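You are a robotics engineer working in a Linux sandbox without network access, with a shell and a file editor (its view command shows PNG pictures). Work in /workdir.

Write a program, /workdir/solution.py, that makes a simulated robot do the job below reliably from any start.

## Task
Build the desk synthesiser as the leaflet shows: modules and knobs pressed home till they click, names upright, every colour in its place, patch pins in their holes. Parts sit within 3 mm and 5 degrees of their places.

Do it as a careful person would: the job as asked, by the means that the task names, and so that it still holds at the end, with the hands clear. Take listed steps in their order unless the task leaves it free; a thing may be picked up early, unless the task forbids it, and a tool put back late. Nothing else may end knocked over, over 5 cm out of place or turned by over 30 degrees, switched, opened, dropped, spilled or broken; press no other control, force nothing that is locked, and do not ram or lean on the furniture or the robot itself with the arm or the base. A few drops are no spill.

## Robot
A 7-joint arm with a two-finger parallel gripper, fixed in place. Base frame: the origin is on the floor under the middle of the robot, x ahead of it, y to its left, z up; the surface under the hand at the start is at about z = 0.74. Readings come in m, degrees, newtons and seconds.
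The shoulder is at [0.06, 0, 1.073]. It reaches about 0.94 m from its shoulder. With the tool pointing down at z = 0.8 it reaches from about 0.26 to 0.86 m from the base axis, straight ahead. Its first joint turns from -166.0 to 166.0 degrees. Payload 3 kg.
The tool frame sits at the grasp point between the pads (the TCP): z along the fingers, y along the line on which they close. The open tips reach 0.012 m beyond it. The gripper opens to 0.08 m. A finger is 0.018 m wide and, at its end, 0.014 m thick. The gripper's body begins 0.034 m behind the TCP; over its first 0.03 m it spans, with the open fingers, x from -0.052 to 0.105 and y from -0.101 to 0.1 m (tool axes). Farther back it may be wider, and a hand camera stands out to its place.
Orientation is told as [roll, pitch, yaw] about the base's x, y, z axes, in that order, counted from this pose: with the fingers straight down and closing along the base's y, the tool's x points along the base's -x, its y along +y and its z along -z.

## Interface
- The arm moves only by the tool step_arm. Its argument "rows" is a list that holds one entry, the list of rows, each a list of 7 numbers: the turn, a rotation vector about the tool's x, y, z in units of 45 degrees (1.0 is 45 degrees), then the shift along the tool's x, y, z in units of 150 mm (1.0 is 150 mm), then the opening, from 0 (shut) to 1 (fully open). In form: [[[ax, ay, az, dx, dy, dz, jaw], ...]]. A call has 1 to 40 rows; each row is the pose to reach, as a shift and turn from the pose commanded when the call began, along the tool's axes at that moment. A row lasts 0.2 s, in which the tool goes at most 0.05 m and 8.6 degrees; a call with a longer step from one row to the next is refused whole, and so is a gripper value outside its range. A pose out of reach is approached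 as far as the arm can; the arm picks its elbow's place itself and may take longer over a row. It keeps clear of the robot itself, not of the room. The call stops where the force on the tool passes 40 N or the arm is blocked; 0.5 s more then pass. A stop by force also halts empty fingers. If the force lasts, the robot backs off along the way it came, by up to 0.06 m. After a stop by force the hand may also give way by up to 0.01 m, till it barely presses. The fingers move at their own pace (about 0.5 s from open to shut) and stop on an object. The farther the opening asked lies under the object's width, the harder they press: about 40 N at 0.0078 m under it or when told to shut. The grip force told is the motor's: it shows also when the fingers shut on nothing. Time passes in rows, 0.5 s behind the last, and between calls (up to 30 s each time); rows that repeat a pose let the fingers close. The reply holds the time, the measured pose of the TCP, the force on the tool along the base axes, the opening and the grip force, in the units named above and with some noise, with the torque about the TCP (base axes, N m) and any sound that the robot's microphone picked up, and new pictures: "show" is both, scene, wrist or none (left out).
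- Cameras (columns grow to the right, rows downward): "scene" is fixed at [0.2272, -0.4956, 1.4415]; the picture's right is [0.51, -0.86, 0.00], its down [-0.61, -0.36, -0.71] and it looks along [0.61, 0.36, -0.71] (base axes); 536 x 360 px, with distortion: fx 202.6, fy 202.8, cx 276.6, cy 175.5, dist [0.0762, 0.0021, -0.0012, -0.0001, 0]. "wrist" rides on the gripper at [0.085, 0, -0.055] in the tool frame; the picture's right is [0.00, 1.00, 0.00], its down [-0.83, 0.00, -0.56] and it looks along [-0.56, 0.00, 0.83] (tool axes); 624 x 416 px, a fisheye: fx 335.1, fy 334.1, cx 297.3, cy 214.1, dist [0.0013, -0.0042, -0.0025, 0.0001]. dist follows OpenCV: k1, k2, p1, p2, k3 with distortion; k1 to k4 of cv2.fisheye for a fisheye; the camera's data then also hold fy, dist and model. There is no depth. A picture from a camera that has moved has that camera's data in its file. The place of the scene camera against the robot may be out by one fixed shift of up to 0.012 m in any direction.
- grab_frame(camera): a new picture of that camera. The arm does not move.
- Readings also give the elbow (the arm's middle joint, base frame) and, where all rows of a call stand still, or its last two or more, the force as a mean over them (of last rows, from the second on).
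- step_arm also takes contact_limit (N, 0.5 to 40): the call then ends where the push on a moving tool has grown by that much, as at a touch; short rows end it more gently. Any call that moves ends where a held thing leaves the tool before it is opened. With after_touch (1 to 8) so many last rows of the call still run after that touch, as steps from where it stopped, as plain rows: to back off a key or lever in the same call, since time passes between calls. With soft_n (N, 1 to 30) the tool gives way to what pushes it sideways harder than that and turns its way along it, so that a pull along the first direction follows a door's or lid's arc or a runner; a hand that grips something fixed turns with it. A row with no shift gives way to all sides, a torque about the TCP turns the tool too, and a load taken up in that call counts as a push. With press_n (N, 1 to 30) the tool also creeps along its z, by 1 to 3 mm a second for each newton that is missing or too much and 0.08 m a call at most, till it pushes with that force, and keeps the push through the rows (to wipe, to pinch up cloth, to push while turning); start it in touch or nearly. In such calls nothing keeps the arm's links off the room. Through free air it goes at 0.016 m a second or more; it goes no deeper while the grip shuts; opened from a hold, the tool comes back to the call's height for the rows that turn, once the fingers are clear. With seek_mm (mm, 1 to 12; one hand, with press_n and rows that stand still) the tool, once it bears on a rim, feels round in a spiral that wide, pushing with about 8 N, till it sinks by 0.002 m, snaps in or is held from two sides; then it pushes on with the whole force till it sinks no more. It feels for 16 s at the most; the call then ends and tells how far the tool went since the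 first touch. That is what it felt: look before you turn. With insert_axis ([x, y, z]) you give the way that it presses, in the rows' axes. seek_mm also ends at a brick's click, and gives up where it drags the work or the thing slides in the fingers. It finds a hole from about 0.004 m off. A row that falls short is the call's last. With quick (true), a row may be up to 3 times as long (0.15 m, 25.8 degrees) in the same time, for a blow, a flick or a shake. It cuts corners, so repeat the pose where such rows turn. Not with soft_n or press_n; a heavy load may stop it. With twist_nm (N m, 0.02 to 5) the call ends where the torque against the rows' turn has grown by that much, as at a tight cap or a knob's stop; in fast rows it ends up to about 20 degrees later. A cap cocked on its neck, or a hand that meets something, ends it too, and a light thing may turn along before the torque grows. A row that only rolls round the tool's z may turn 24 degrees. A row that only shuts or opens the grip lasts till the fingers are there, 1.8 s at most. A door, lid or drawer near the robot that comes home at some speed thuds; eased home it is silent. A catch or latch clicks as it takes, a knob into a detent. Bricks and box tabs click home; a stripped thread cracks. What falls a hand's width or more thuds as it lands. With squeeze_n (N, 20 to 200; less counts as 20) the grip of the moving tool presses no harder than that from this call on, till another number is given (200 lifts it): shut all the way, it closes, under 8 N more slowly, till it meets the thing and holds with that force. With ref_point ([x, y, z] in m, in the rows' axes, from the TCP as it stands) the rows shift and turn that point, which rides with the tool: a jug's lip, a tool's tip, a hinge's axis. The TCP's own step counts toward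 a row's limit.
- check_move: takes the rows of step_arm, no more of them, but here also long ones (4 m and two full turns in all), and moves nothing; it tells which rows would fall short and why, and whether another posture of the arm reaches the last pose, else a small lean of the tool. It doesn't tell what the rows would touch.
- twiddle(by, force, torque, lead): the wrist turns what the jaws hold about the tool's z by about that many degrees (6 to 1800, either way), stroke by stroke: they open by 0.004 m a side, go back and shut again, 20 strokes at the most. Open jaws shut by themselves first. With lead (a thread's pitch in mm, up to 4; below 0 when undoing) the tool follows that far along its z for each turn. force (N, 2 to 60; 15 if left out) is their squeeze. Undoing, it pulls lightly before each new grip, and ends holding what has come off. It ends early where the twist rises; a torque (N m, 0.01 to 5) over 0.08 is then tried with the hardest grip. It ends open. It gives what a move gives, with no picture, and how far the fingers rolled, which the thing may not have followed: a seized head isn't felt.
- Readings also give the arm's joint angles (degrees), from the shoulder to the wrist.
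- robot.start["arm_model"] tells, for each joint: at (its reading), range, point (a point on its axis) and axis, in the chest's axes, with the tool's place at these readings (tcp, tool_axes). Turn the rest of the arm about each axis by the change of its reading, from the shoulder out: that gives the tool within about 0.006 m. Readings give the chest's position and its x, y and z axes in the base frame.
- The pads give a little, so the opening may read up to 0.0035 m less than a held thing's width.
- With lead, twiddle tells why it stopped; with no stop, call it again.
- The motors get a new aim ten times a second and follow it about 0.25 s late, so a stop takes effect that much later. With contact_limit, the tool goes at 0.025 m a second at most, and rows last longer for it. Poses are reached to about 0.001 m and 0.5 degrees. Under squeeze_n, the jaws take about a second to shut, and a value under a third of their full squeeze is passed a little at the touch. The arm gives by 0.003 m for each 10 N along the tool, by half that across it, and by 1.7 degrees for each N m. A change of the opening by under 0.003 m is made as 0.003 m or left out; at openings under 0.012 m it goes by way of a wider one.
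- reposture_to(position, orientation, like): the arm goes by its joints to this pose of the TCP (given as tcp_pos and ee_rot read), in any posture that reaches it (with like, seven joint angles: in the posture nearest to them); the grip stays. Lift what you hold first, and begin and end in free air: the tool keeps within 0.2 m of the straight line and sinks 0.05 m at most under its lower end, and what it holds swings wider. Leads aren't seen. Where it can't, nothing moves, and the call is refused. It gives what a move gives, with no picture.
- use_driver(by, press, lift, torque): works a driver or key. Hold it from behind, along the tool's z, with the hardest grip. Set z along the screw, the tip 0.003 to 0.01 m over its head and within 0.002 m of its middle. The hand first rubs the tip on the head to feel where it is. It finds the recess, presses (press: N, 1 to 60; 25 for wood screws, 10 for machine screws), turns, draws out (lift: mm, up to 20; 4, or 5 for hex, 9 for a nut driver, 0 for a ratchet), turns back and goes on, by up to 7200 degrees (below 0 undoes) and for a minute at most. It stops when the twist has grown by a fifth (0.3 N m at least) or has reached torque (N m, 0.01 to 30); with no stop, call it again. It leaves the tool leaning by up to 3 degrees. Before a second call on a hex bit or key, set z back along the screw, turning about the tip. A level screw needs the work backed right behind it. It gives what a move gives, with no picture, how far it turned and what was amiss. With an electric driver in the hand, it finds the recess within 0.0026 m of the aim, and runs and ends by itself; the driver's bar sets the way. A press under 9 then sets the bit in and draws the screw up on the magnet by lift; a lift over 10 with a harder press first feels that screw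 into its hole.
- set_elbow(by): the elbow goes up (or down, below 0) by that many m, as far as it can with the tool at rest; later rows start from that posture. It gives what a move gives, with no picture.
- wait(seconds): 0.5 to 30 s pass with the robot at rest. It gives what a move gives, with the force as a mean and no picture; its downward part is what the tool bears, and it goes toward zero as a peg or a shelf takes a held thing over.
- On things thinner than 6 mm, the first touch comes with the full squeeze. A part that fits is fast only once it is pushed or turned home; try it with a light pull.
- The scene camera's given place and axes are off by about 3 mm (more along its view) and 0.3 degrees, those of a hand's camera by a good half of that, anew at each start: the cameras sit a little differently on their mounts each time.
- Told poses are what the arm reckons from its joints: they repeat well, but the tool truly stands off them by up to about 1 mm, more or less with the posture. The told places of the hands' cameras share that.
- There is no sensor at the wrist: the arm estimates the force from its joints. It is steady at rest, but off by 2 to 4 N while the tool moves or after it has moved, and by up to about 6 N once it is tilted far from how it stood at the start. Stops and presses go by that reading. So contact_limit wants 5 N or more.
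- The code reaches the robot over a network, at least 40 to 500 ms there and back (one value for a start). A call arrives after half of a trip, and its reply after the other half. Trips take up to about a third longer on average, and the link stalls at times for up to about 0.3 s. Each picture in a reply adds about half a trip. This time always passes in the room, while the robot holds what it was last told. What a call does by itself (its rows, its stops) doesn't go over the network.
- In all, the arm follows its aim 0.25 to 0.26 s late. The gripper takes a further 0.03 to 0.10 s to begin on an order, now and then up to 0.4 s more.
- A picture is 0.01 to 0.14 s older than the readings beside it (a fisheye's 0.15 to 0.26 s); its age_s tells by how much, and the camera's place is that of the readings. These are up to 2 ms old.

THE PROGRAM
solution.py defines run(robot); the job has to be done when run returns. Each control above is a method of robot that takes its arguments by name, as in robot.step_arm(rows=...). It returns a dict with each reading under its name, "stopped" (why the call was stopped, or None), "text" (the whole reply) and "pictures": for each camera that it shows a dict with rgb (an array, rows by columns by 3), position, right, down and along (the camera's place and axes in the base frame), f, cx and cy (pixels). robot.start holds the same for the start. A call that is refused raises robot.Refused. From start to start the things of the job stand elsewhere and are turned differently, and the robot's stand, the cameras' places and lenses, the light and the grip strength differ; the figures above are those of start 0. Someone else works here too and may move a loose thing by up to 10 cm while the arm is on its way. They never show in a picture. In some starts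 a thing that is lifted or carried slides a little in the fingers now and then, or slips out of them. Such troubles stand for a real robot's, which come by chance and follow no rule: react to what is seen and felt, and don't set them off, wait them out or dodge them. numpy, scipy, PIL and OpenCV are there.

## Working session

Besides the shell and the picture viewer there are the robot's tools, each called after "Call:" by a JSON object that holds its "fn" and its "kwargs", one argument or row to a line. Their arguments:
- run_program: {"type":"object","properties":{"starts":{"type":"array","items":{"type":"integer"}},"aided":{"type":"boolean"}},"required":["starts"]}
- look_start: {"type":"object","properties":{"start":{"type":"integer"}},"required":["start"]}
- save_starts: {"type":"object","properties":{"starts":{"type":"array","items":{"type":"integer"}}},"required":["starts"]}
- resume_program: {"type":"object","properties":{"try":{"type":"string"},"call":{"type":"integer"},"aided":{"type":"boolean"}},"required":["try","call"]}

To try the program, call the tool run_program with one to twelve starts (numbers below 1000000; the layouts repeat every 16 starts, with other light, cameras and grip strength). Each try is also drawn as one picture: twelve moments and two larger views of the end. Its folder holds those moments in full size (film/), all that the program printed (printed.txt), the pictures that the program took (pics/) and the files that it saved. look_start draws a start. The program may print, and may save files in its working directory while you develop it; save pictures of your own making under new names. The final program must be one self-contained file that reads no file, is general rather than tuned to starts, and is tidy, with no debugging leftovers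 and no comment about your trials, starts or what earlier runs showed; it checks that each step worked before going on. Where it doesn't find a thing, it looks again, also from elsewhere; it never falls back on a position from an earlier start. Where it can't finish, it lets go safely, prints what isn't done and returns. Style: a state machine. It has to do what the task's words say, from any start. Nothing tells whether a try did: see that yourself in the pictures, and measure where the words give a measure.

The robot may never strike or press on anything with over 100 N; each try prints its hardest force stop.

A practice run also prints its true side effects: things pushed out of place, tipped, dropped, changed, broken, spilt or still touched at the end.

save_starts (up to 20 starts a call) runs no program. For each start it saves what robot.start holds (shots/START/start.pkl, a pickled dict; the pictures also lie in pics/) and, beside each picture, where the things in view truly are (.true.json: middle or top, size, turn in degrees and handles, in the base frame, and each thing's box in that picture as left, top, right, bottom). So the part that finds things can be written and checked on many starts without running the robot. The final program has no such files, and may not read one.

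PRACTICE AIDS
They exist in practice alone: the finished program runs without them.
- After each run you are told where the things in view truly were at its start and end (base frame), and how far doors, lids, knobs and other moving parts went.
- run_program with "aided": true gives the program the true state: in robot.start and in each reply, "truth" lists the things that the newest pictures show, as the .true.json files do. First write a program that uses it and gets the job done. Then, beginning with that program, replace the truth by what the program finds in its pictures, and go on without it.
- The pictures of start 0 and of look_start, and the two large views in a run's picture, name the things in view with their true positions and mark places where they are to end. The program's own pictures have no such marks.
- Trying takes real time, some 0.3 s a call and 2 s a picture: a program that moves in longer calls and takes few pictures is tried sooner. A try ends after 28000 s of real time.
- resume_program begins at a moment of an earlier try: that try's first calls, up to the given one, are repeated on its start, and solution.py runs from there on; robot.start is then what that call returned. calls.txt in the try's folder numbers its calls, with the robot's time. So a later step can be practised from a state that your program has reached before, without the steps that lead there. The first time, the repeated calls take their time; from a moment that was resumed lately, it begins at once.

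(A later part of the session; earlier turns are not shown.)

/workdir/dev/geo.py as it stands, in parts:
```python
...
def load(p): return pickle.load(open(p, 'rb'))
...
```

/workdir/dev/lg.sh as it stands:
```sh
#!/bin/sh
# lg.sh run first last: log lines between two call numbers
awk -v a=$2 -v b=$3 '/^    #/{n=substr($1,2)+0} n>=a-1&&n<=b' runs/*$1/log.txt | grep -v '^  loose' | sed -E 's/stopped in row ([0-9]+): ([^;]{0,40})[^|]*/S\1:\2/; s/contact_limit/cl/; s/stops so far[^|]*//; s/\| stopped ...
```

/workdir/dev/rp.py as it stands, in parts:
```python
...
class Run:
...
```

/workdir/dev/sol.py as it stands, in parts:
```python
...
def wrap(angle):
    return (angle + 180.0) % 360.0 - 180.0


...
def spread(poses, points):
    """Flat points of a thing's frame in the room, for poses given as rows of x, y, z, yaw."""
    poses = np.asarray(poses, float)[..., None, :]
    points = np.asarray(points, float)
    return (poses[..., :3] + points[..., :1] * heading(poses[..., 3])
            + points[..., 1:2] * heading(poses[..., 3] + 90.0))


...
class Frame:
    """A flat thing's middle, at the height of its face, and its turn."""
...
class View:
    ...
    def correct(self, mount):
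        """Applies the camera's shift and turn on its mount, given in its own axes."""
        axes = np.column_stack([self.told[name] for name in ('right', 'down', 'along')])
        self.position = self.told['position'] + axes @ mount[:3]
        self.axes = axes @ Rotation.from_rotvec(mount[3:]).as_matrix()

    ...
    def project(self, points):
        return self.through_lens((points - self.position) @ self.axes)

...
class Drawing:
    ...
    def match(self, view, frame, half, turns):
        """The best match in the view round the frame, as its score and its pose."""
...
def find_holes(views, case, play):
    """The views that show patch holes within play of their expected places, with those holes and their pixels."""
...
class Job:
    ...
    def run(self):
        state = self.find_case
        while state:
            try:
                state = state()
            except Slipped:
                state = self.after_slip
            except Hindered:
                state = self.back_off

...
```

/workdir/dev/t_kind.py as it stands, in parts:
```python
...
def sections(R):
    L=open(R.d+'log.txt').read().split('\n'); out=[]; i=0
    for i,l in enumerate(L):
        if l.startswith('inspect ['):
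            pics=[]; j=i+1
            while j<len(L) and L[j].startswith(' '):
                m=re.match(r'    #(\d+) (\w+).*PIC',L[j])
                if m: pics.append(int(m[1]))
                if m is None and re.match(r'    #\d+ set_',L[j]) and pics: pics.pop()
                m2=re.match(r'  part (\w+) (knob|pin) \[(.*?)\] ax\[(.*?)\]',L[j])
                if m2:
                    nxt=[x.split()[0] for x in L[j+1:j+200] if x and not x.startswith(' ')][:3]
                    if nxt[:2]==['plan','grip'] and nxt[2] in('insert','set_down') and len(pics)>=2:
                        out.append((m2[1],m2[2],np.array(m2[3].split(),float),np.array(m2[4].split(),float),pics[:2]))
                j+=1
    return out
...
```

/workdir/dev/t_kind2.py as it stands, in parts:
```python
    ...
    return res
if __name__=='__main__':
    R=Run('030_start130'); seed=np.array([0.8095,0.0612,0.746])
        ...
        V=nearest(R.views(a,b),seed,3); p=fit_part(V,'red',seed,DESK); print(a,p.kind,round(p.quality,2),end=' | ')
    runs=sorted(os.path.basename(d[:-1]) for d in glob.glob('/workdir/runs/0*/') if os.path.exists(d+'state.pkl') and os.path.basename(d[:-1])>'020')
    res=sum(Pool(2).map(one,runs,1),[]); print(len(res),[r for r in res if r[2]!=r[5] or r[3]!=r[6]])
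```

```bash
cd /workdir && sh dev/lg.sh 031_start142 34 135 190
```

```text
    #33 step n20  PIC t136 [0.3553, 0.635, 0.8993] F[0.9, -1.2, -1.3] w0.0801  
    #34 step n4  PIC t138 [0.4318, 0.5555, 0.9032] F[-1.3, -0.3, 0.3] w0.0801  
  part silver module [0.4101 0.6078 0.7736] ax[-0. -0. -1.] q0.71 f0 slant 0 yaw 55
plan [oscillator module try 1]
  grasp [0.4101 0.6078 0.7886] yaw -125 tilt 0 bank 0 open 0.019 c[0.    0.    0.015] lean -0 v2.57 -> [0.6264 0.4463 0.782 ]
grip [oscillator module try 1]
    #35 step n7  t144 [0.4098, 0.6083, 0.809] F[0.4, -1.1, 1.2] w0.0187  
    #36 step n5 cl=8.0 t145 [0.4095, 0.6078, 0.7883] F[0.5, -0.7, 1.7] w0.0187  
    #37 step n3  t147 [0.4096, 0.6077, 0.7885] F[0.3, -1.3, 1.7] w0.0086  
    #38 step n2  t148 [0.4101, 0.6077, 0.8069] F[0.4, -0.7, 0.9] w0.0086  
insert [oscillator module try 1]
    #39 step n18  t153 [0.6261, 0.4463, 0.8313] F[-0.8, -0.2, 1.5] w0.0086  
    #40 step n7 cl=8.0 t155 [0.6265, 0.4483, 0.8174] F[1.3, 0.1, 1.4] w0.0086 S6:the force on the tool changed by as much
    #41 step n3 press_n=10.0 seek_mm=5 t159 [0.6227, 0.4523, 0.8087] F[0.0, 0.9, 1.5] w0.0088 S3:it sank and bears again, or is held from
    #42 step n6 press_n=28.0 t161 [0.6229, 0.4526, 0.8084] F[-10.9, -7.8, 26.1] w0.0088  
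    #43 step n1  t162 [0.6229, 0.4526, 0.8084] F[-7.8, -5.3, 19.0] w0.0088  
    #44 step n2  t164 [0.6227, 0.4525, 0.8084] F[-0.2, 0.6, 0.7] w0.0159  
    #45 step n3  t166 [0.6231, 0.4521, 0.8335] F[-0.1, -1.4, 0.4] w0.0159  
  held off[ 0.0004  0.     -0.0001]
press_home [oscillator module try 1]
    #46 step n3  t167 [0.6231, 0.4522, 0.8335] F[-0.1, -1.6, 0.7] w0.0  
    #47 step n2  t169 [0.6263, 0.4459, 0.8461] F[0.2, -1.5, 0.0] w0.0  
    #48 step n7 cl=8.0 t171 [0.6266, 0.4471, 0.8272] F[0.1, 0.1, 0.0] w0.0 S6:the force on the tool changed by as much
    #49 step n10 press_n=30.0 t174 [0.6267, 0.4472, 0.827] F[-12.0, -7.8, 30.6] w0.0  
    #50 step n1  t175 [0.6268, 0.4473, 0.8271] F[-7.9, -4.9, 20.4] w0.0  
    #51 step n2  t176 [0.6259, 0.4465, 0.834] F[-0.2, -0.2, -1.1] w0.0  
check [oscillator module try 1]
    #52 step n26  PIC t182 [0.5334, 0.3146, 0.9413] F[0.6, 0.2, 0.4] w0.0796  
    #53 set_ n0  t184 [0.5335, 0.3144, 0.9413] F[0.0, -0.2, 0.2] w0.0796  out of reach, approached as far as the arm can: row 1
    #54 step n1  PIC t185 [0.5335, 0.3145, 0.9413] F[-0.2, -0.3, 0.2] w0.0796  
    #55 step n6  PIC t188 [0.5801, 0.4076, 0.9124] F[-0.9, 0.6, -1.2] w0.0796  
    #56 step n4  PIC t190 [0.6861, 0.441, 0.9139] F[-0.6, 0.2, 1.8] w0.0796  
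  case [  0.5316   0.342    0.78   227.6192] mount [-0.0007  0.0032  0.0003  0.0005 -0.0033  0.001 ]
  cpu 7
choose [oscillator module try 1]
  part silver module [0.6265 0.4491 0.7963] ax[ 0.11 -0.14 -0.98] q0.69 f0 slant 11 yaw -42
inspect [oscillator module try 1]
    #57 step n4  PIC t198 [0.5808, 0.4101, 0.9269] F[0.0, 1.0, 1.4] w0.0796  
    #58 step n4  PIC t200 [0.6863, 0.4428, 0.9255] F[-1.4, 0.9, 0.4] w0.0796  
  part silver module [0.6261 0.4492 0.7972] ax[ 0.12 -0.16 -0.98] q0.70 f0 slant 12 yaw -42
  cpu 5
plan [oscillator module try 2]
  grasp [0.6243 0.4516 0.8119] yaw -223 tilt 11 bank 2 open 0.019 c[ 0.    -0.     0.015] lean 0 v2.52 -> [0.6266 0.4462 0.782 ]
grip [oscillator module try 2]
    #59 step n36  t213 [0.6247, 0.4522, 0.8326] F[-0.8, -1.7, 1.5] w0.0187  
    #60 step n5 cl=8.0 t214 [0.624, 0.4516, 0.8114] F[0.0, -0.2, 1.4] w0.0187  
    #61 step n3  t216 [0.6244, 0.4518, 0.8119] F[0.9, 0.7, 2.3] w0.0086  
    #62 step n2  t217 [0.6247, 0.4521, 0.8293] F[-1.2, 0.5, 0.8] w0.0086  
insert [oscillator module try 2]
    #63 step n6  t220 [0.6264, 0.4456, 0.8315] F[-0.7, -1.6, -0.3] w0.0086  
    #64 step n7 cl=8.0 t221 [0.6273, 0.4472, 0.8218] F[1.6, 0.1, -1.3] w0.0086 S5:the force on the tool changed by as much
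    #65 step n3 press_n=10.0 seek_mm=5 t226 [0.6293, 0.4472, 0.8001] F[0.6, -1.1, 1.9] w0.0086 S3:it sank and bears again, or is held from
    #66 step n6 press_n=28.0 t228 [0.6291, 0.4472, 0.795] F[-9.6, -9.1, 22.1] w0.0088  heard: snap
    #67 step n1  t229 [0.6291, 0.4472, 0.795] F[-7.3, -7.1, 16.9] w0.0088  
    #68 step n2  t231 [0.6294, 0.4475, 0.795] F[-1.3, -1.1, 1.3] w0.0156  
    #69 step n3  t232 [0.6297, 0.4475, 0.8203] F[-2.1, -0.4, 0.0] w0.0159  
  held off[-0.  0.  0.]
check [oscillator module try 2]
    #70 step n26  PIC t238 [0.5316, 0.3139, 0.9402] F[0.8, 0.9, 0.1] w0.0801  
  case [  0.532    0.3419   0.78   227.7459] mount [-0.0007  0.0032  0.0003  0.0005 -0.0033  0.001 ]
choose [oscillator module try 2]
  part blue module [0.3843 0.4429 0.7762] ax[-0. -0. -1.] q0.71 f0 slant 0 yaw 55
inspect [filter module try 0]
    #71 step n10  PIC t242 [0.4226, 0.3971, 0.9072] F[0.8, -0.4, 0.3] w0.0801  
    #72 step n4  PIC t243 [0.3903, 0.5028, 0.9069] F[0.2, 0.9, -0.2] w0.0801  
  part blue module [0.3841 0.443  0.7795] ax[-0. -0. -1.] q0.77 f0 slant 0 yaw 55
plan [filter module try 1]
  grasp [0.3841 0.443  0.7945] yaw -125 tilt 0 bank 0 open 0.019 c[0.    0.    0.015] lean -0 v2.57 -> [0.5962 0.4126 0.782 ]
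grip [filter module try 1]
    #73 step n33  t253 [0.384, 0.4428, 0.8142] F[-0.6, -0.1, 1.2] w0.019  
    #74 step n4 cl=8.0 t255 [0.3841, 0.4429, 0.7948] F[0.7, 0.0, 1.6] w0.019  
    #75 step n3  t256 [0.3841, 0.4428, 0.7949] F[0.4, -0.3, 1.3] w0.0086  
    #76 step n2  t258 [0.3837, 0.4427, 0.8123] F[0.5, -0.8, -0.2] w0.0086  
insert [filter module try 1]
    #77 step n17  t262 [0.5965, 0.4133, 0.8312] F[-0.6, -0.6, 0.1] w0.0086  
    #78 step n7 cl=8.0 t264 [0.5967, 0.4143, 0.8252] F[-0.5, 1.8, 2.9] w0.0086 S4:the force on the tool changed by as much
    #79 step n3 press_n=10.0 seek_mm=5 t269 [0.5961, 0.4154, 0.8038] F[-0.6, -1.1, 2.6] w0.0086 S3:it sank and bears again, or is held from
    #80 step n6 press_n=28.0 t271 [0.5962, 0.4151, 0.8016] F[-9.6, -8.4, 26.1] w0.0086  heard: snap
    #81 step n1  t272 [0.5962, 0.4151, 0.8016] F[-7.3, -8.1, 18.4] w0.0086  
    #82 step n2  t275 [0.5962, 0.4151, 0.8016] F[-0.6, -0.7, 1.6] w0.0156  
    #83 step n3  t276 [0.5965, 0.4155, 0.8285] F[-0.4, -0.9, 0.6] w0.0156  
  held off[ 0.0002 -0.      0.0004]
check [filter module try 1]
    #84 step n26  PIC t282 [0.5325, 0.3142, 0.9407] F[-0.3, -1.0, 0.0] w0.0801  
  case [  0.5317   0.3421   0.78   227.5413] mount [-0.0007  0.0032  0.0003  0.0005 -0.0033  0.001 ]
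choose [filter module try 1]
  part orange module [0.3479 0.6515 0.7739] ax[-0. -0. -1.] q0.67 f0 slant 0 yaw 55
inspect [envelope module try 0]
    #85 step n10  PIC t285 [0.3281, 0.5954, 0.9033] F[-0.7, 0.4, 0.3] w0.0801  
    #86 step n2  t287 [0.3775, 0.6489, 0.9047] F[0.9, -1.8, -0.4] w0.0801  
    #87 step n2 cl=12.0 PIC t289 [0.4026, 0.6771, 0.9044] F[-0.3, -1.2, -1.5] w0.0801  
  part orange module [0.3493 0.6511 0.7757] ax[-0. -0. -1.] q0.74 f0 slant 0 yaw 55
plan [envelope module try 1]
  grasp [0.3493 0.6511 0.7907] yaw -125 tilt 0 bank 0 open 0.019 c[0.    0.    0.015] lean -0 v2.57 -> [0.5655 0.379  0.782 ]
grip [envelope module try 1]
    #88 step n40  t300 [0.3495, 0.6508, 0.8175] F[0.6, -2.2, -0.1] w0.0192  
    #89 step n5  t301 [0.3492, 0.6512, 0.8107] F[-0.1, -2.5, -1.1] w0.0192  
    #90 step n5 cl=8.0 t303 [0.3496, 0.6512, 0.7906] F[-0.4, -1.8, 0.5] w0.0192  
    #91 step n3  t305 [0.3495, 0.6511, 0.7906] F[-1.1, -1.7, 0.7] w0.0086  
    #92 step n2  t306 [0.3491, 0.6508, 0.8084] F[0.0, -1.6, -0.9] w0.0086  
insert [envelope module try 1]
    #93 step n18  t311 [0.5642, 0.3783, 0.8311] F[0.2, -1.5, -1.1] w0.0086  
    #94 step n7 cl=8.0 t312 [0.5657, 0.3795, 0.8215] F[2.3, 1.5, 1.8] w0.0086 S5:the force on the tool changed by as much
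    #95 step n3 press_n=10.0 seek_mm=5 t317 [0.5611, 0.3841, 0.8115] F[0.4, -0.6, 0.1] w0.0086 S3:it sank and bears again, or is held from
    #96 step n6 press_n=28.0 t319 [0.5616, 0.3848, 0.8085] F[-7.3, -6.7, 24.5] w0.0086  
    #97 step n1  t320 [0.5616, 0.3849, 0.8084] F[-4.8, -3.6, 16.5] w0.0086  
    #98 step n2  t322 [0.5613, 0.3846, 0.8084] F[0.2, -1.0, 0.8] w0.0156  
    #99 step n3  t324 [0.5615, 0.3839, 0.8356] F[1.6, 0.2, 0.0] w0.0156  
  held off[-0.0001 -0.     -0.0001]
press_home [envelope module try 1]
    #100 step n3  t325 [0.5615, 0.3839, 0.8356] F[1.5, 0.5, 0.2] w0.0  
    #101 step n2  t327 [0.5659, 0.3792, 0.8464] F[-0.4, -1.6, -0.5] w0.0  
    #102 step n7 cl=8.0 t329 [0.5655, 0.3798, 0.8274] F[-1.2, -1.1, 1.1] w0.0 S6:the force on the tool changed by as much
    #103 step n10 press_n=30.0 t331 [0.5658, 0.38, 0.8271] F[-11.1, -9.2, 30.5] w0.0  
    #104 step n1  t332 [0.5659, 0.38, 0.8272] F[-6.5, -3.6, 18.0] w0.0  
    #105 step n2  t334 [0.5654, 0.3788, 0.8373] F[0.8, -1.2, 0.5] w0.0  
check [envelope module try 1]
    #106 step n26  PIC t340 [0.532, 0.3151, 0.9408] F[-1.9, -1.4, -1.4] w0.0801  
    #107 step n6  PIC t342 [0.5771, 0.3201, 0.9131] F[0.9, -1.6, 0.9] w0.0801  
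    #108 step n4  PIC t344 [0.5995, 0.428, 0.9126] F[1.0, -0.6, -1.1] w0.0801  
  case [  0.5321   0.3418   0.78   227.7409] mount [-0.0007  0.0032  0.0003  0.0005 -0.0033  0.001 ]
  cpu 5
choose [envelope module try 1]
  part orange module [0.5644 0.3821 0.7973] ax[ 0.18 -0.08 -0.98] q0.76 f0 slant 11 yaw -42
inspect [envelope module try 1]
    #109 step n4  PIC t350 [0.5753, 0.323, 0.9278] F[-0.1, -0.5, -0.7] w0.0801  
    #110 step n4  PIC t352 [0.5987, 0.4306, 0.9277] F[-0.8, -0.7, 0.6] w0.0801  
  part orange module [0.5644 0.3817 0.7961] ax[ 0.12 -0.18 -0.98] q0.74 f0 slant 12 yaw -43
  cpu 5
plan [envelope module try 2]
  grasp [0.5626 0.3844 0.8108] yaw -223 tilt 12 bank 3 open 0.019 c[0.    0.    0.015] lean 0 v2.51 -> [0.5657 0.3788 0.782 ]
grip [envelope module try 2]
    #111 step n24  t363 [0.5637, 0.3852, 0.8308] F[-0.4, -2.7, 1.4] w0.0187  
    #112 step n5 cl=8.0 t365 [0.5625, 0.3844, 0.8106] F[0.7, -2.3, 1.7] w0.0187  
    #113 step n3  t366 [0.5625, 0.3848, 0.8109] F[0.8, -0.7, 3.0] w0.0086  
    #114 step n2  t368 [0.5628, 0.3847, 0.8284] F[0.7, -1.7, 0.5] w0.0086  
insert [envelope module try 2]
    #115 step n7  t370 [0.5653, 0.3794, 0.8318] F[-0.2, -1.2, 0.0] w0.0086  
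    #116 step n7 cl=8.0 t372 [0.566, 0.3796, 0.7995] F[3.9, 2.3, 1.0] w0.0086  
    #117 step n6 press_n=28.0 t374 [0.5664, 0.3797, 0.795] F[-0.2, -1.1, 2.4] w0.0088 S6:the force on the tool passed its limit a| 
    #118 step n2  t376 [0.5663, 0.3798, 0.795] F[-0.4, -1.3, 1.4] w0.0159  
    #119 step n3  t377 [0.5663, 0.3801, 0.8294] F[1.0, -0.5, 0.8] w0.0159  
  held off[0.0004 0.     0.0002]
check [envelope module try 2]
    #120 step n26  PIC t383 [0.5336, 0.3138, 0.941] F[-0.9, -0.9, 0.5] w0.0798  
  case [  0.5317   0.3422   0.78   227.7859] mount [-0.0007  0.0032  0.0003  0.0005 -0.0033  0.001 ]
choose [envelope module try 2]
  part green module [0.3111 0.4942 0.7788] ax[-0. -0. -1.] q0.70 f0 slant 0 yaw 40
inspect [echo module try 0]
    #121 step n10  PIC t386 [0.35, 0.4499, 0.9092] F[0.0, -0.7, 0.1] w0.0798  
    #122 step n4  PIC t389 [0.3168, 0.5531, 0.9099] F[0.1, 0.6, -0.5] w0.0798  
  part green module [0.3118 0.4953 0.7781] ax[-0. -0. -1.] q0.72 f0 slant 0 yaw 40
plan [echo module try 1]
  grasp [0.3118 0.4953 0.7931] yaw -140 tilt 0 bank 0 open 0.019 c[0.    0.    0.015] lean -0 v2.57 -> [0.5347 0.3455 0.782 ]
grip [echo module try 1]
    #123 step n31  t398 [0.3119, 0.4954, 0.8133] F[0.0, -1.7, 0.8] w0.0195  
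    #124 step n5 cl=8.0 t400 [0.3112, 0.4954, 0.7929] F[-0.2, -1.1, -0.2] w0.0195  
    #125 step n3  t401 [0.3112, 0.4954, 0.793] F[0.0, -1.4, 0.1] w0.0086  
    #126 step n2  t403 [0.3109, 0.4948, 0.8104] F[-0.8, -1.0, -1.0] w0.0086  
insert [echo module try 1]
    #127 step n15  t406 [0.5341, 0.3461, 0.8319] F[-0.3, -0.6, -0.6] w0.0086  
    #128 step n7 cl=8.0 t409 [0.5345, 0.3461, 0.8022] F[-1.1, -1.1, 1.8] w0.0086 S7:the force on the tool changed by as much
    #129 step n6 press_n=28.0 t411 [0.5346, 0.3467, 0.8007] F[-9.1, -5.1, 27.3] w0.0086  heard: snap | 
    #130 step n1  t412 [0.5346, 0.3467, 0.8007] F[-6.1, -3.0, 18.0] w0.0086  
    #131 step n2  t414 [0.5345, 0.3467, 0.8006] F[-0.5, -1.4, 0.8] w0.0156  
    #132 step n3  t415 [0.5346, 0.3453, 0.8282] F[0.0, -0.1, 1.2] w0.0156  
  held off[ 0.0005  0.     -0.0001]
check [echo module try 1]
    #133 step n26  PIC t421 [0.5322, 0.315, 0.9405] F[-1.6, -1.9, 0.1] w0.0798  
  case [  0.5317   0.3418   0.78   227.767 ] mount [-0.0007  0.0032  0.0003  0.0005 -0.0033  0.001 ]
choose [echo module try 1]
  part black module [0.4717 0.5638 0.7739] ax[-0. -0. -1.] q0.68 f0 slant 0 yaw 55
inspect [output module try 0]
    #134 step n7  PIC t424 [0.4254, 0.5255, 0.9039] F[-2.0, -0.6, 0.0] w0.0798  
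    #135 step n4  PIC t426 [0.5322, 0.5577, 0.9047] F[-0.1, 0.1, -0.3] w0.0798  
  part black module [0.4716 0.5642 0.7776] ax[-0. -0. -1.] q0.74 f0 slant 0 yaw 55
plan [output module try 1]
  grasp [0.4716 0.5642 0.7926] yaw -125 tilt 0 bank 0 open 0.019 c[0.    0.    0.015] lean -0 v2.57 -> [0.5042 0.3115 0.782 ]
grip [output module try 1]
```

```bash
cd /workdir && sh dev/lg.sh 031_start138 329 345 170; echo; sh dev/lg.sh 031_start146 304 318 170; echo; sh dev/lg.sh 031_start145 364 385 170
```

```text
    #328 step n20  PIC t765 [0.4684, 0.3313, 0.9408] F[-2.2, 0.4, 1.5] w0.0799  
  case [  0.4401   0.3343   0.78   310.5395] mount [ 0.0014  0.0015  0.0021  0.0007 -0.0016 -0.0018]
choose [yellow pin in B3 try 1]
  part yellow pin [0.7227 0.0184 0.746 ] ax[ 0.96 -0.27 -0.  ] q0.68 f0
inspect [yellow pin in D4 try 0]
    #329 step n14  PIC t769 [0.7494, 0.0719, 0.8753] F[-4.1, 0.6, 0.1] w0.0799  
    #330 step n4  PIC t770 [0.666, 0.0014, 0.8769] F[-0.7, 1.1, 1.6] w0.0799  
  part yellow pin [0.722 0.018 0.746] ax[ 0.99 -0.16 -0.  ] q0.74 f0
plan [yellow pin in D4 try 1]
  grasp [0.7188 0.0186 0.7557] yaw 171 tilt 40 bank 0 open 0.022 c[-0.0038 -0.      0.0095] lean -50 v1.52 -> None
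grip [yellow pin in D4 try 1]
    #331 step n11  t774 [0.7186, 0.018, 0.7758] F[-2.6, -0.8, 0.9] w0.0218  
    #332 step n5 cl=8.0 t775 [0.7189, 0.018, 0.7554] F[-1.8, -1.3, 0.7] w0.0218  
    #333 step n3  t777 [0.7185, 0.0184, 0.7554] F[-1.3, -1.5, 0.6] w0.0109  
    #334 step n2  t778 [0.7186, 0.0186, 0.7729] F[-0.2, 0.4, 0.2] w0.0109  
set_down [yellow pin in D4 try 1]
    #335 step n11  t781 [0.7181, 0.0191, 0.9904] F[-1.0, -1.1, 0.1] w0.0109  
    #336 step n10  t784 [0.56, 0.0148, 1.099] F[-1.2, 1.6, 0.4] w0.0109  
    #337 REFUSED it found no way there; nothing moved
  !! Hindered('it found no way there; nothing moved')
back_off [yellow pin in D4 try 1]
    #338 step n4  t785 [0.5594, 0.0152, 1.1403] F[-0.7, -1.6, 0.0] w0.0109  
set_down [yellow pin in D4 try 1]
    #339 step n40  t794 [0.6069, 0.0588, 0.8004] F[-3.0, 0.1, 0.3] w0.0109  
    #340 step n3  t795 [0.6058, 0.06, 0.7751] F[-1.7, 0.8, 0.9] w0.0109  
    #341 step n3 cl=8.0 t797 [0.6055, 0.0603, 0.7619] F[-2.1, 0.4, 0.6] w0.0109  
    #342 step n2  t798 [0.6055, 0.0603, 0.762] F[-2.0, 0.4, 0.8] w0.0191  
    #343 step n3  t799 [0.6056, 0.0604, 0.7965] F[-1.1, 0.3, -0.5] w0.0191  
inspect [yellow pin in D4 try 1]
    #344 step n15  PIC t803 [0.6006, 0.0042, 0.8832] F[-0.4, 1.3, -0.1] w0.0799  
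    #345 set_ n0  t804 [0.6007, 0.0042, 0.8832] F[-0.2, 1.3, 0.0] w0.0799  out of reach, approached as far as the arm can: row 1

    #303 step n8  PIC t697 [0.6576, 0.0664, 0.8828] F[0.2, -1.5, -1.9] w0.08  
    #304 set_ n0  t698 [0.6575, 0.0653, 0.8827] F[1.2, -1.2, -0.5] w0.08  out of reach, approached as far as the arm can: row 1
    #305 step n1  PIC t699 [0.6575, 0.0656, 0.8827] F[1.3, -1.1, -0.6] w0.08  
    #306 step n4  PIC t700 [0.5476, 0.0666, 0.882] F[-0.2, -1.1, -2.7] w0.08  
  part yellow pin [0.6026 0.0413 0.752 ] ax[0.51 0.86 0.  ] q0.73 f0
plan [yellow pin in B3 try 2]
  grasp [0.5994 0.0358 0.7616] yaw 59 tilt -32 bank 0 open 0.022 c[-0.0003  0.      0.0116] lean 58 v1.92 -> [0.3627 0.224  0.79  ]
grip [yellow pin in B3 try 2]
    #307 step n16  t705 [0.5996, 0.0359, 0.7819] F[0.6, 1.7, -1.9] w0.0218  
    #308 step n5 cl=8.0 t707 [0.5993, 0.0356, 0.7616] F[0.2, -0.1, -2.1] w0.0218  
    #309 step n3  t708 [0.5992, 0.0358, 0.7616] F[0.9, -0.5, -1.4] w0.0106  
    #310 step n2  t709 [0.5985, 0.0364, 0.7794] F[1.7, 1.4, -3.3] w0.0106  
insert [yellow pin in B3 try 2]
    #311 step n22  t714 [0.3752, 0.2126, 0.8471] F[3.0, -1.3, -2.9] w0.0106  out of reach, approached as far as the arm can: row 17 (row 17: the arm would meet the robot'
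  !! Hindered('the hand was stopped on its way')
back_off [yellow pin in B3 try 2]
    #312 step n4  t716 [0.3754, 0.2119, 0.8873] F[1.8, -0.4, -3.5] w0.0106  
set_down [yellow pin in B3 try 2]
    #313 step n29  t722 [0.6, 0.0381, 0.7759] F[0.5, 1.9, -1.6] w0.0106  
    #314 step n3 cl=8.0 t724 [0.5994, 0.0375, 0.7628] F[-0.3, 2.5, -1.3] w0.0106  
    #315 step n2  t725 [0.5993, 0.0376, 0.7627] F[-0.3, 2.5, -1.3] w0.0186  
    #316 step n3  t726 [0.5984, 0.0375, 0.7972] F[1.6, -0.1, -4.9] w0.0186  
    #317 step n17  PIC t730 [0.4463, 0.2791, 0.9405] F[-0.8, -0.6, -3.1] w0.08  
inspect [yellow pin in B3 try 2]
    #318 step n10  PIC t733 [0.5922, -0.017, 0.8822] F[-1.6, -0.2, -1.2] w0.08  

    #363 step n1  PIC t925 [0.5167, 0.4536, 0.9416] F[-1.2, -1.7, 1.5] w0.0798  
  case [  0.5165   0.4815   0.78   314.4372] mount [ 0.0017  0.      0.0037 -0.0034  0.0009  0.0002]
choose [yellow pin in D4 try 2]
  part green pin [0.6483 0.1097 0.752 ] ax[-0.18 -0.98 -0.  ] q0.71 f0
inspect [green pin in D1 try 0]
    #364 step n14  PIC t929 [0.6724, 0.1646, 0.8831] F[-1.4, -1.5, -0.5] w0.0798  
    #365 step n4  PIC t930 [0.5921, 0.089, 0.8827] F[0.0, -1.9, 0.2] w0.0798  
  part green pin [0.6492 0.111  0.752 ] ax[-0.16 -0.99 -0.  ] q0.67 f0
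plan [green pin in D1 try 1]
  grasp [0.6508 0.1205 0.7613] yaw 81 tilt 50 bank 0 open 0.022 c[-0.001  -0.      0.0133] lean -40 v1.73 -> [0.64   0.3869 0.79  ]
grip [green pin in D1 try 1]
    #366 step n11  t934 [0.6507, 0.12, 0.7812] F[-1.5, -1.0, 0.0] w0.0219  
    #367 step n4 cl=8.0 t936 [0.6516, 0.1203, 0.7619] F[-1.4, -1.1, -0.5] w0.0219  
    #368 step n3  t937 [0.6511, 0.1203, 0.7613] F[-1.0, -1.1, 0.3] w0.0106  
    #369 step n2  t938 [0.6513, 0.1207, 0.7803] F[-1.3, -2.2, 0.0] w0.0106  
insert [green pin in D1 try 1]
    #370 step n19  t943 [0.6455, 0.3799, 0.8188] F[-1.7, 1.1, 0.8] w0.0106  
    #371 step n4 cl=8.0 t944 [0.6468, 0.3797, 0.8105] F[-2.6, -1.6, 2.6] w0.0106 S4:the force on the tool changed by as much
    #372 step n3 press_n=10.0 seek_mm=5 t962 [0.642, 0.3827, 0.8096] F[-0.7, -2.5, 6.5] w0.0107  the tool went since the first touch: [-0.005, 0.0026, -0.0008]
    #373 step n2  t963 [0.6396, 0.3838, 0.8204] F[-2.3, -0.7, -1.2] w0.0107  
  held off[-0.0001  0.     -0.0001]
set_down [green pin in D1 try 1]
    #374 step n24  t968 [0.6313, 0.1728, 0.7757] F[-3.0, -1.8, 0.2] w0.0106  
    #375 step n3 cl=8.0 t970 [0.6308, 0.172, 0.7616] F[-1.9, -1.0, 3.1] w0.0106  
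    #376 step n2  t971 [0.6308, 0.1721, 0.7616] F[-2.1, -1.5, 0.2] w0.0186  
    #377 step n3  t972 [0.6304, 0.1721, 0.796] F[-1.7, -1.1, -1.2] w0.0186  
    #378 step n27  PIC t978 [0.5177, 0.4531, 0.941] F[-1.2, -2.0, 0.2] w0.0798  
    #379 set_ n0  t980 [0.5177, 0.4531, 0.941] F[-1.1, -1.9, 0.3] w0.0798  out of reach, approached as far as the arm can: row 1
    #380 step n1  PIC t980 [0.5177, 0.4531, 0.941] F[-1.3, -1.9, 0.4] w0.0798  
inspect [green pin in D1 try 1]
    #381 step n18  PIC t985 [0.6733, 0.1994, 0.8811] F[-0.9, -1.9, 0.7] w0.0798  
    #382 step n4  PIC t987 [0.5656, 0.1797, 0.8827] F[-1.2, -1.0, -0.6] w0.0798  
  part green pin [0.6236 0.1656 0.752 ] ax[-0.77 -0.63 -0.  ] q0.68 f1
plan [green pin in D1 try 2]
  grasp [0.631  0.1717 0.7613] yaw 39 tilt 50 bank 0 open 0.022 c[-0.001   0.      0.0133] lean -40 v1.73 -> [0.6399 0.3867 0.79  ]
grip [green pin in D1 try 2]
    #383 step n12  t993 [0.6309, 0.1717, 0.7804] F[-1.4, -0.7, -0.1] w0.0226  
    #384 step n4 cl=8.0 t994 [0.6309, 0.1715, 0.7615] F[-1.9, -1.1, 0.2] w0.0226  
    #385 step n3  t996 [0.6309, 0.1716, 0.7617] F[-1.9, -1.0, 0.3] w0.0107  
```

```bash
cd /workdir && cat dev/t_bias.py; cat dev/t_ins.py; sed -n 216,313p src/30_view.py
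```

```text
from rp import *
import re, collections
G=collections.defaultdict(list)
for d in [d for b in sys.argv[1:] for d in sorted(glob.glob(f'/workdir/runs/{b}_*'))]:
    if not os.path.exists(d+'/state.pkl'): continue
    R=Run(os.path.basename(d)); C=R.calls
    L=open(d+'/log.txt').read().split('\n'); st=None
    for j,l in enumerate(L):
        m=re.match(r'([a-z_]+) \[(.*) try',l)
        if m: st=m.groups()
        if l.startswith('  grasp'): g=l
        m=re.match(r' +#(\d+) .*contact_limit=8',l)
        if m and st[0]=='insert':
            i=int(m.group(1)); kind='knob' if 'knob' in st[1] else 'pin' if 'pin' in st[1] else 'module'
            k=next((k for k in (i+1,i+2) if 'seek_mm' in C[k][1]),None)
            r0=C[i][2]; ax=Rotation.from_euler('xyz',r0['ee_rot'],degrees=True).as_matrix()@tool_axes(0.,0.); yaw,tilt,_=tool_angles(ax)
            cen=np.array(re.search(r' c\[([^]]*)\]',g).group(1).split(),float); home=np.array(re.search(r'-> \[([^]]*)\]',g).group(1).split(),float)
            off=np.array(re.search(r'off\[([^]]*)\]',next(x for x in L[j:] if 'held off' in x)).group(1).split(),float)
            plan=home-ax@(cen+off)
            key=(kind,'up' if abs(tilt)<20 else 'neg' if tilt<0 else 'pos')
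            e0=np.array(r0['tcp_pos'])-plan; f=lambda e:(1e3*e@heading(yaw),1e3*e@heading(yaw+90))
            if k is None: G[key].append((*f(e0),*f(e0),0))
            elif C[k][2]['stopped']: G[key].append((*f(np.array(C[k][2]['tcp_pos'])-plan),*f(e0),1))
            else: G[key].append((np.nan,np.nan,*f(e0),2))
for key in sorted(G):
    a=np.array(G[key]); s=a[a[:,4]==1]
    print(key,len(a),'seek',len(s),'lost',(a[:,4]==2).sum(),'mean end',s[:,:2].mean(0).round(2),'sd',s[:,:2].std(0).round(2),'touch',s[:,2:4].mean(0).round(2),s[:,2:4].std(0).round(2),'free',a[a[:,4]==0][:,:2].mean(0).round(2))
    if key[0]=='pin': print('   ',np.sort(s[:,0]).round(1).tolist())
import glob,re,sys,numpy as np
for b in sys.argv[1:]:
    S={}
    for f in sorted(glob.glob(f'/workdir/runs/{b}_*/log.txt')):
        for blk in re.split(r'\n(?=[a-z_]+ \[)',open(f).read()):
            if blk.startswith('insert'):
                h=blk.split('\n')[0]; k='pin' if ' pin ' in h else 'knob' if 'knob' in h else 'module'
                m=re.search(r'contact_limit=8.0.* w([0-9.]+)',blk)
                if m: S.setdefault(k,[]).append(('seek_mm' in blk,float(m[1]),'pop' in blk))
    print(b,{k:(len(v),np.mean(v,0).round(4).tolist()) for k,v in S.items()})
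# ---------------------------------------------------------------------- the case and the tray

PAINT = {'silver': (170, 168, 165), 'blue': (35, 70, 140), 'orange': (200, 95, 30),
         'green': (65, 130, 70), 'black': (45, 45, 48), 'cream': (205, 195, 165),
         'oak': (160, 115, 70), 'pine': (195, 165, 120)}


def draw_case(step, fitted):
    """The case from above, with so many modules in it."""
    drawing = Drawing(CASE_HALF, step, (85, 55, 40))
    drawing.box(0, 0, (0.168, 0.080), (55, 55, 60))
    drawing.box(BAYS[2], 0, (0.115, 0.056), (110, 110, 110))
    for bay, x in enumerate(BAYS):
        if bay < fitted:
            drawing.box(x, 0, MODULE_HALF, PAINT[MODULES[bay][1]])
        else:
            drawing.box(x, 0, (0.020, 0.052), (24, 40, 24))
    drawing.box(0.116, 0, (0.052, 0.055), PAINT['cream'])
    for x, y in HOLES:
        drawing.disc(x, y, 0.004, (70, 65, 55))
    return drawing


def vertex(three):
    return 0.5 * (three[0] - three[2]) / min(three[0] - 2 * three[1] + three[2], -1e-9)


def find_holes(views, case, play):
    """The views that show patch holes within play of their expected places, with those holes and their pixels."""
    socket = Drawing((0.007, 0.007), 0.00035, (200,))
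    for radius, shade in ((0.0050, 70), (0.0040, 200), (0.0026, 25)):
        socket.disc(0, 0, radius, (shade,))
    pattern, sightings = cv2.GaussianBlur(socket.image, (0, 0), 1.2), []
    for view in views:
        grey, found = view.rgb.mean(2, dtype=np.float32), []
        for hole in HOLES:
            about = Frame(*case.at(*hole), case.yaw)
            plan, seen = view.plan(grey, about, socket.half + play, socket.step)
            scores = cv2.matchTemplate(plan, pattern, cv2.TM_CCOEFF_NORMED)
            _, score, _, (x, y) = cv2.minMaxLoc(scores)
            if score > 0.7 and seen.all() and 0 < min(x, y) and max(x, y) < len(scores) - 1:
                peak = np.array([x + vertex(scores[y, x - 1:x + 2]), y + vertex(scores[y - 1:y + 2, x])])
                found.append((hole, view.project(about.at(*(peak - (len(scores) - 1) / 2) * socket.step))))
        if len(found) >= 6:
            sightings.append((view, *map(np.array, zip(*found))))
    return sightings


def fit_case(views, case, play):
    """The case's pose that suits its holes in these views; None if too few agree."""
    def misses(x):
        pose = case.row + (*x[:2] / 1000, 0, x[2])
        return np.vstack([view.project(spread(pose, holes)) - pixels for view, holes, pixels in sightings]).ravel()

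    sightings = find_holes(views, case, play)
    if not sightings:
        return None
    best = least_squares(misses, np.zeros(3), loss='soft_l1', f_scale=0.5).x
    return Frame(*(case.row + (*best[:2] / 1000, 0, best[2]))) if np.median(np.abs(misses(best))) < 1.2 else None


def fit_mount(views, case):
    """The camera's likeliest shift and turn on its mount, the arm standing a little off in each view."""
    def misses(x):
        mount, shift, offsets = x[:6], x[6:10], x[10:].reshape(-1, 3)
        pose, terms = case.row + shift / (1000, 1000, 1000, 1), [mount / (2, 2, 3, 4, 4, 4), shift / (20, 20, 1, 20)]
        for (view, holes, pixels), offset in zip(sightings, offsets):
            view.correct(mount / 1000)
            terms += [(view.project(spread(pose, holes) + offset / 1000) - pixels).ravel() / 0.3, offset / 0.5]
        return np.concatenate(terms)

    sightings = find_holes(views, case, 0.009)
    return least_squares(misses, np.zeros(10 + 3 * len(sightings)), loss='soft_l1', f_scale=2.0).x[:6] / 1000


def draw_tray(step):
    """The knobs' board from above, with the pins' block at its far end."""
    drawing = Drawing(TRAY_HALF + 0.015, step, PAINT['oak'])
    drawing.box(0, 0, TRAY_HALF - 0.003, PAINT['pine'])
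    drawing.box(0, BLOCK_Y, BLOCK_HALF, PAINT['oak'])
    for x, y in BLOCK_HOLES:
        drawing.disc(x, y, 0.003, (40, 30, 20))
    return drawing


def fit_tray(views, tray, play):
    """The tray's pose that best suits the edges in these views, with its score."""
    lines = [(outline(TRAY_HALF, 0.02), 0.0, RIM), (outline(TRAY_HALF - RIM_WIDTH, 0.02), 0.0, RIM),
             (outline(BLOCK_HALF, 0.006), BLOCK_Y, BLOCK)]
    points = np.concatenate([edge[0] + (0, y) for edge, y, _ in lines])
    normals = np.concatenate([edge[1] for edge, _, _ in lines])
    lift = np.concatenate([np.full(len(edge[0]), z - RIM) for edge, _, z in lines])[:, None] * UP

    def score(poses, slack):
        return edge_score(views, spread(poses, points) + lift, spread(poses * (0, 0, 0, 1), normals), slack)

    row, quality = climb(score, tray.row, (play, play, 0, 300 * play), slack=play / 3)
    return quality, Frame(*row)
```

```bash
cd /workdir && ls shots | tr '\n' ' '; ls shots/0 shots/0/pics; python -c "
import json,glob
j=json.load(open(glob.glob('/workdir/shots/0/pics/*scene*.true.json')[0])); print(str(j)[:900])"; ls runs/031_start142 runs/031_start142/pics | head -20
```

```text
0 1 10 11 12 13 14 15 2 3 4 5 6 7 8 9 shots/0:
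pics
start.pkl

shots/0/pics:
000_scene.json
000_scene.png
000_scene.true.json
000_wrist.json
000_wrist.png
000_wrist.true.json
{'time_s': 0.0, 'things': [{'name': 'synthesiser case', 'centre': [0.468, 0.357, 0.762], 'size': [0.36, 0.14, 0.044], 'yaw': -142.0, 'tilt': 0, 'foot_top_z': [0.74, 0.784], 'box': [100, 151, 170, 220]}, {'name': 'patch pin', 'centre': [0.766, 0.284, 0.746], 'size': [0.012, 0.012, 0.033], 'yaw': 30.0, 'tilt': 90, 'foot_top_z': [0.74, 0.752]}, {'name': 'patch pin', 'centre': [0.868, 0.085, 0.746], 'size': [0.012, 0.012, 0.033], 'yaw': -34.0, 'tilt': 90, 'foot_top_z': [0.74, 0.752]}, {'name': 'patch pin', 'centre': [0.798, 0.046, 0.749], 'size': [0.012, 0.012, 0.033], 'yaw': 24.0, 'tilt': 102, 'foot_top_z': [0.738, 0.76]}, {'name': 'patch pin', 'centre': [0.859, 0.167, 0.746], 'size': [0.012, 0.012, 0.033], 'yaw': -140.0, 'tilt': 90, 'foot_top_z': [0.738, 0.753]}, {'name': 'patch pin', 'centre': [0.861, 0.208, 0.746], 'size': [0.012, 0.012, 0.033], 'yaw': 16.0, 'tilt': 90, 'foot_top_z': [0.
runs/031_start142:
calls.pkl
calls.txt
film
film.png
log.txt
pics
printed.txt
solution.py
state.pkl

runs/031_start142/pics:
000_scene.json
000_scene.png
000_wrist.json
000_wrist.png
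001_wrist.json
001_wrist.png
002_wrist.json
002_wrist.png
```

```bash
cd /workdir/dev && cat > t_joint.py <<'E'
from rp import *
import re
from multiprocessing import Pool
def true_case(s):
    for f in glob.glob(f'/workdir/shots/{s%16}/pics/*.true.json'):
        for t in json.load(open(f))['things']:
            if t['name']=='synthesiser case': return np.array([*t['centre'][:2],t['yaw']])
def joint(views, case):
    def misses(x):
        mount, shift, offsets = x[:6], x[6:10], x[10:].reshape(-1, 3)
        pose, terms = case.row + shift / (1000, 1000, 1000, 1), [mount / (2, 2, 3, 4, 4, 4), shift / (20, 20, 1, 20)]
        for (view, holes, pixels), offset in zip(sightings, offsets):
            view.correct(mount / 1000)
            terms += [(view.project(spread(pose, holes) + offset / 1000) - pixels).ravel() / 0.3, offset / 0.5]
        return np.concatenate(terms)
    sightings = find_holes(views, case, 0.009)
    x=least_squares(misses, np.zeros(10 + 3 * len(sightings)), loss='soft_l1', f_scale=2.0).x
    return case.row+x[6:10]/(1000,1000,1000,1), x[10:].reshape(-1,3), len(sightings)
def one(st):
    R=Run(st); L=open(R.d+'log.txt').read().split('\n')
    if not L[0].startswith('find_case'): return None
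    i=next(i for i,l in enumerate(L) if l.startswith('  case ['))
    single=np.array(L[i][8:L[i].index(']')].split(),float)
    pics=[]
    for l in L[:i]:
        m=re.match(r'    #(\d+) (\w+)',l)
        if m and 'PIC' in l: pics.append(int(m[1]))
        elif m and m[2]=='set_': pics.pop()
    V=[R.view(n) for n in pics[-14:-6]+pics[-5:-1]]
    row,off,n=joint(V,Frame(*single))
    t=true_case(int(st.split('start')[1]))
    return st,single,row,t,n
if __name__=='__main__':
    runs=sorted(os.path.basename(d[:-1]) for d in glob.glob('/workdir/runs/0*/') if os.path.exists(d+'state.pkl') and os.path.basename(d[:-1])>'023')
    res=[r for r in Pool(2).map(one,runs,1) if r]; pickle.dump(res,open('/tmp/joint.pkl','wb'))
    by={}
    for st,s,j,t,n in res: by.setdefault(int(st.split('start')[1])%16,[]).append((*(1e3*(s[:2]-t[:2])),wrap(s[3]-t[2]),*(1e3*(j[:2]-t[:2])),1e3*(j[2]-.78),wrap(j[3]-t[2]),n))
    for k in sorted(by):
        a=np.array(by[k]); print(k,len(a),'mean',a.mean(0).round(1),'sd',a.std(0).round(1)[:7])
    a=np.concatenate(list(by.values())); print('rms',np.sqrt((a**2).mean(0)).round(2))
    print(np.array(by[14]).round(1))
E
OMP_NUM_THREADS=1 python t_joint.py
```

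```text
0 6 mean [ 0.3 -1.2 -0.3  0.7 -1.3  0.5 -0.4  6.3] sd [0.6 0.5 0.1 0.7 0.5 0.2 0.1]
1 5 mean [-0.2 -0.9  0.1 -0.  -0.7  1.4  0.1 10.6] sd [0.8 0.9 0.1 0.8 0.5 0.6 0.1]
2 5 mean [-0.  -0.2 -0.3 -0.1 -0.4  0.6 -0.4  6. ] sd [1.2 1.  0.2 1.2 0.6 0.3 0.1]
3 5 mean [-0.6 -0.2 -0.4 -0.6 -0.1  0.9 -0.3 10.8] sd [1.1 1.1 0.1 0.8 0.9 0.5 0. ]
4 5 mean [ 0.2 -0.4  0.3  0.1 -0.   1.   0.2 11. ] sd [1.2 0.9 0.1 0.8 0.9 0.4 0. ]
5 4 mean [-0.  -0.1 -0.2 -0.  -0.2  0.7 -0.3 10.8] sd [1.  1.  0.1 0.8 0.7 0.7 0. ]
6 4 mean [-0.2  0.5  0.5 -0.2  0.6  0.4  0.4  8. ] sd [0.9 1.  0.1 0.9 0.9 0.6 0. ]
7 5 mean [-0.5 -0.3  0.3 -0.8 -0.2  1.1  0.4 11. ] sd [0.5 2.  0.1 0.6 1.5 0.7 0. ]
8 4 mean [-0.  -0.8 -0.2 -0.2 -0.5  0.8 -0.2  8. ] sd [1.5 0.6 0.1 1.2 0.6 0.2 0.1]
9 4 mean [ 0.4  0.2 -0.4  0.5 -0.1  0.7 -0.3 10. ] sd [0.7 0.4 0.  0.8 0.3 0.8 0.1]
10 5 mean [-0.1 -1.3  0.4 -0.7 -1.2  0.4  0.4  8. ] sd [0.7 0.8 0.1 0.8 0.8 0.2 0. ]
11 4 mean [-0.2  0.1 -0.3 -0.2 -0.   0.9 -0.5 10. ] sd [0.4 1.1 0.1 0.4 0.9 0.7 0.1]
12 4 mean [ 0.2  0.1 -0.2  0.4 -0.   0.5 -0.1 11. ] sd [0.8 0.6 0.1 0.6 0.7 0.3 0.1]
13 4 mean [ 0.7  0.8  0.4 -0.1  0.8  0.5  0.4 11. ] sd [1.1 1.5 0.1 0.8 0.9 0.5 0.1]
14 4 mean [-0.2 -1.1 -0.3 -0.3 -0.6  0.8 -0.5  9. ] sd [0.9 0.7 0.1 0.9 0.4 0.8 0. ]
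15 4 mean [ 0.4 -0.1  0.   0.3  0.1  0.9  0.  10. ] sd [1.3 0.7 0.1 1.2 0.8 0.9 0. ]
rms [1.   1.22 0.33 0.95 1.03 0.99 0.35 9.55]
[[ 0.8 -0.9 -0.6  0.7 -0.6  0.2 -0.5  9. ]
 [-0.8 -1.7 -0.3 -1.2 -1.3  0.4 -0.5  9. ]
 [-1.3 -0.1 -0.2 -1.1 -0.2  0.5 -0.5  9. ]
 [ 0.5 -1.9 -0.3  0.5 -0.5  2.3 -0.4  9. ]]
```

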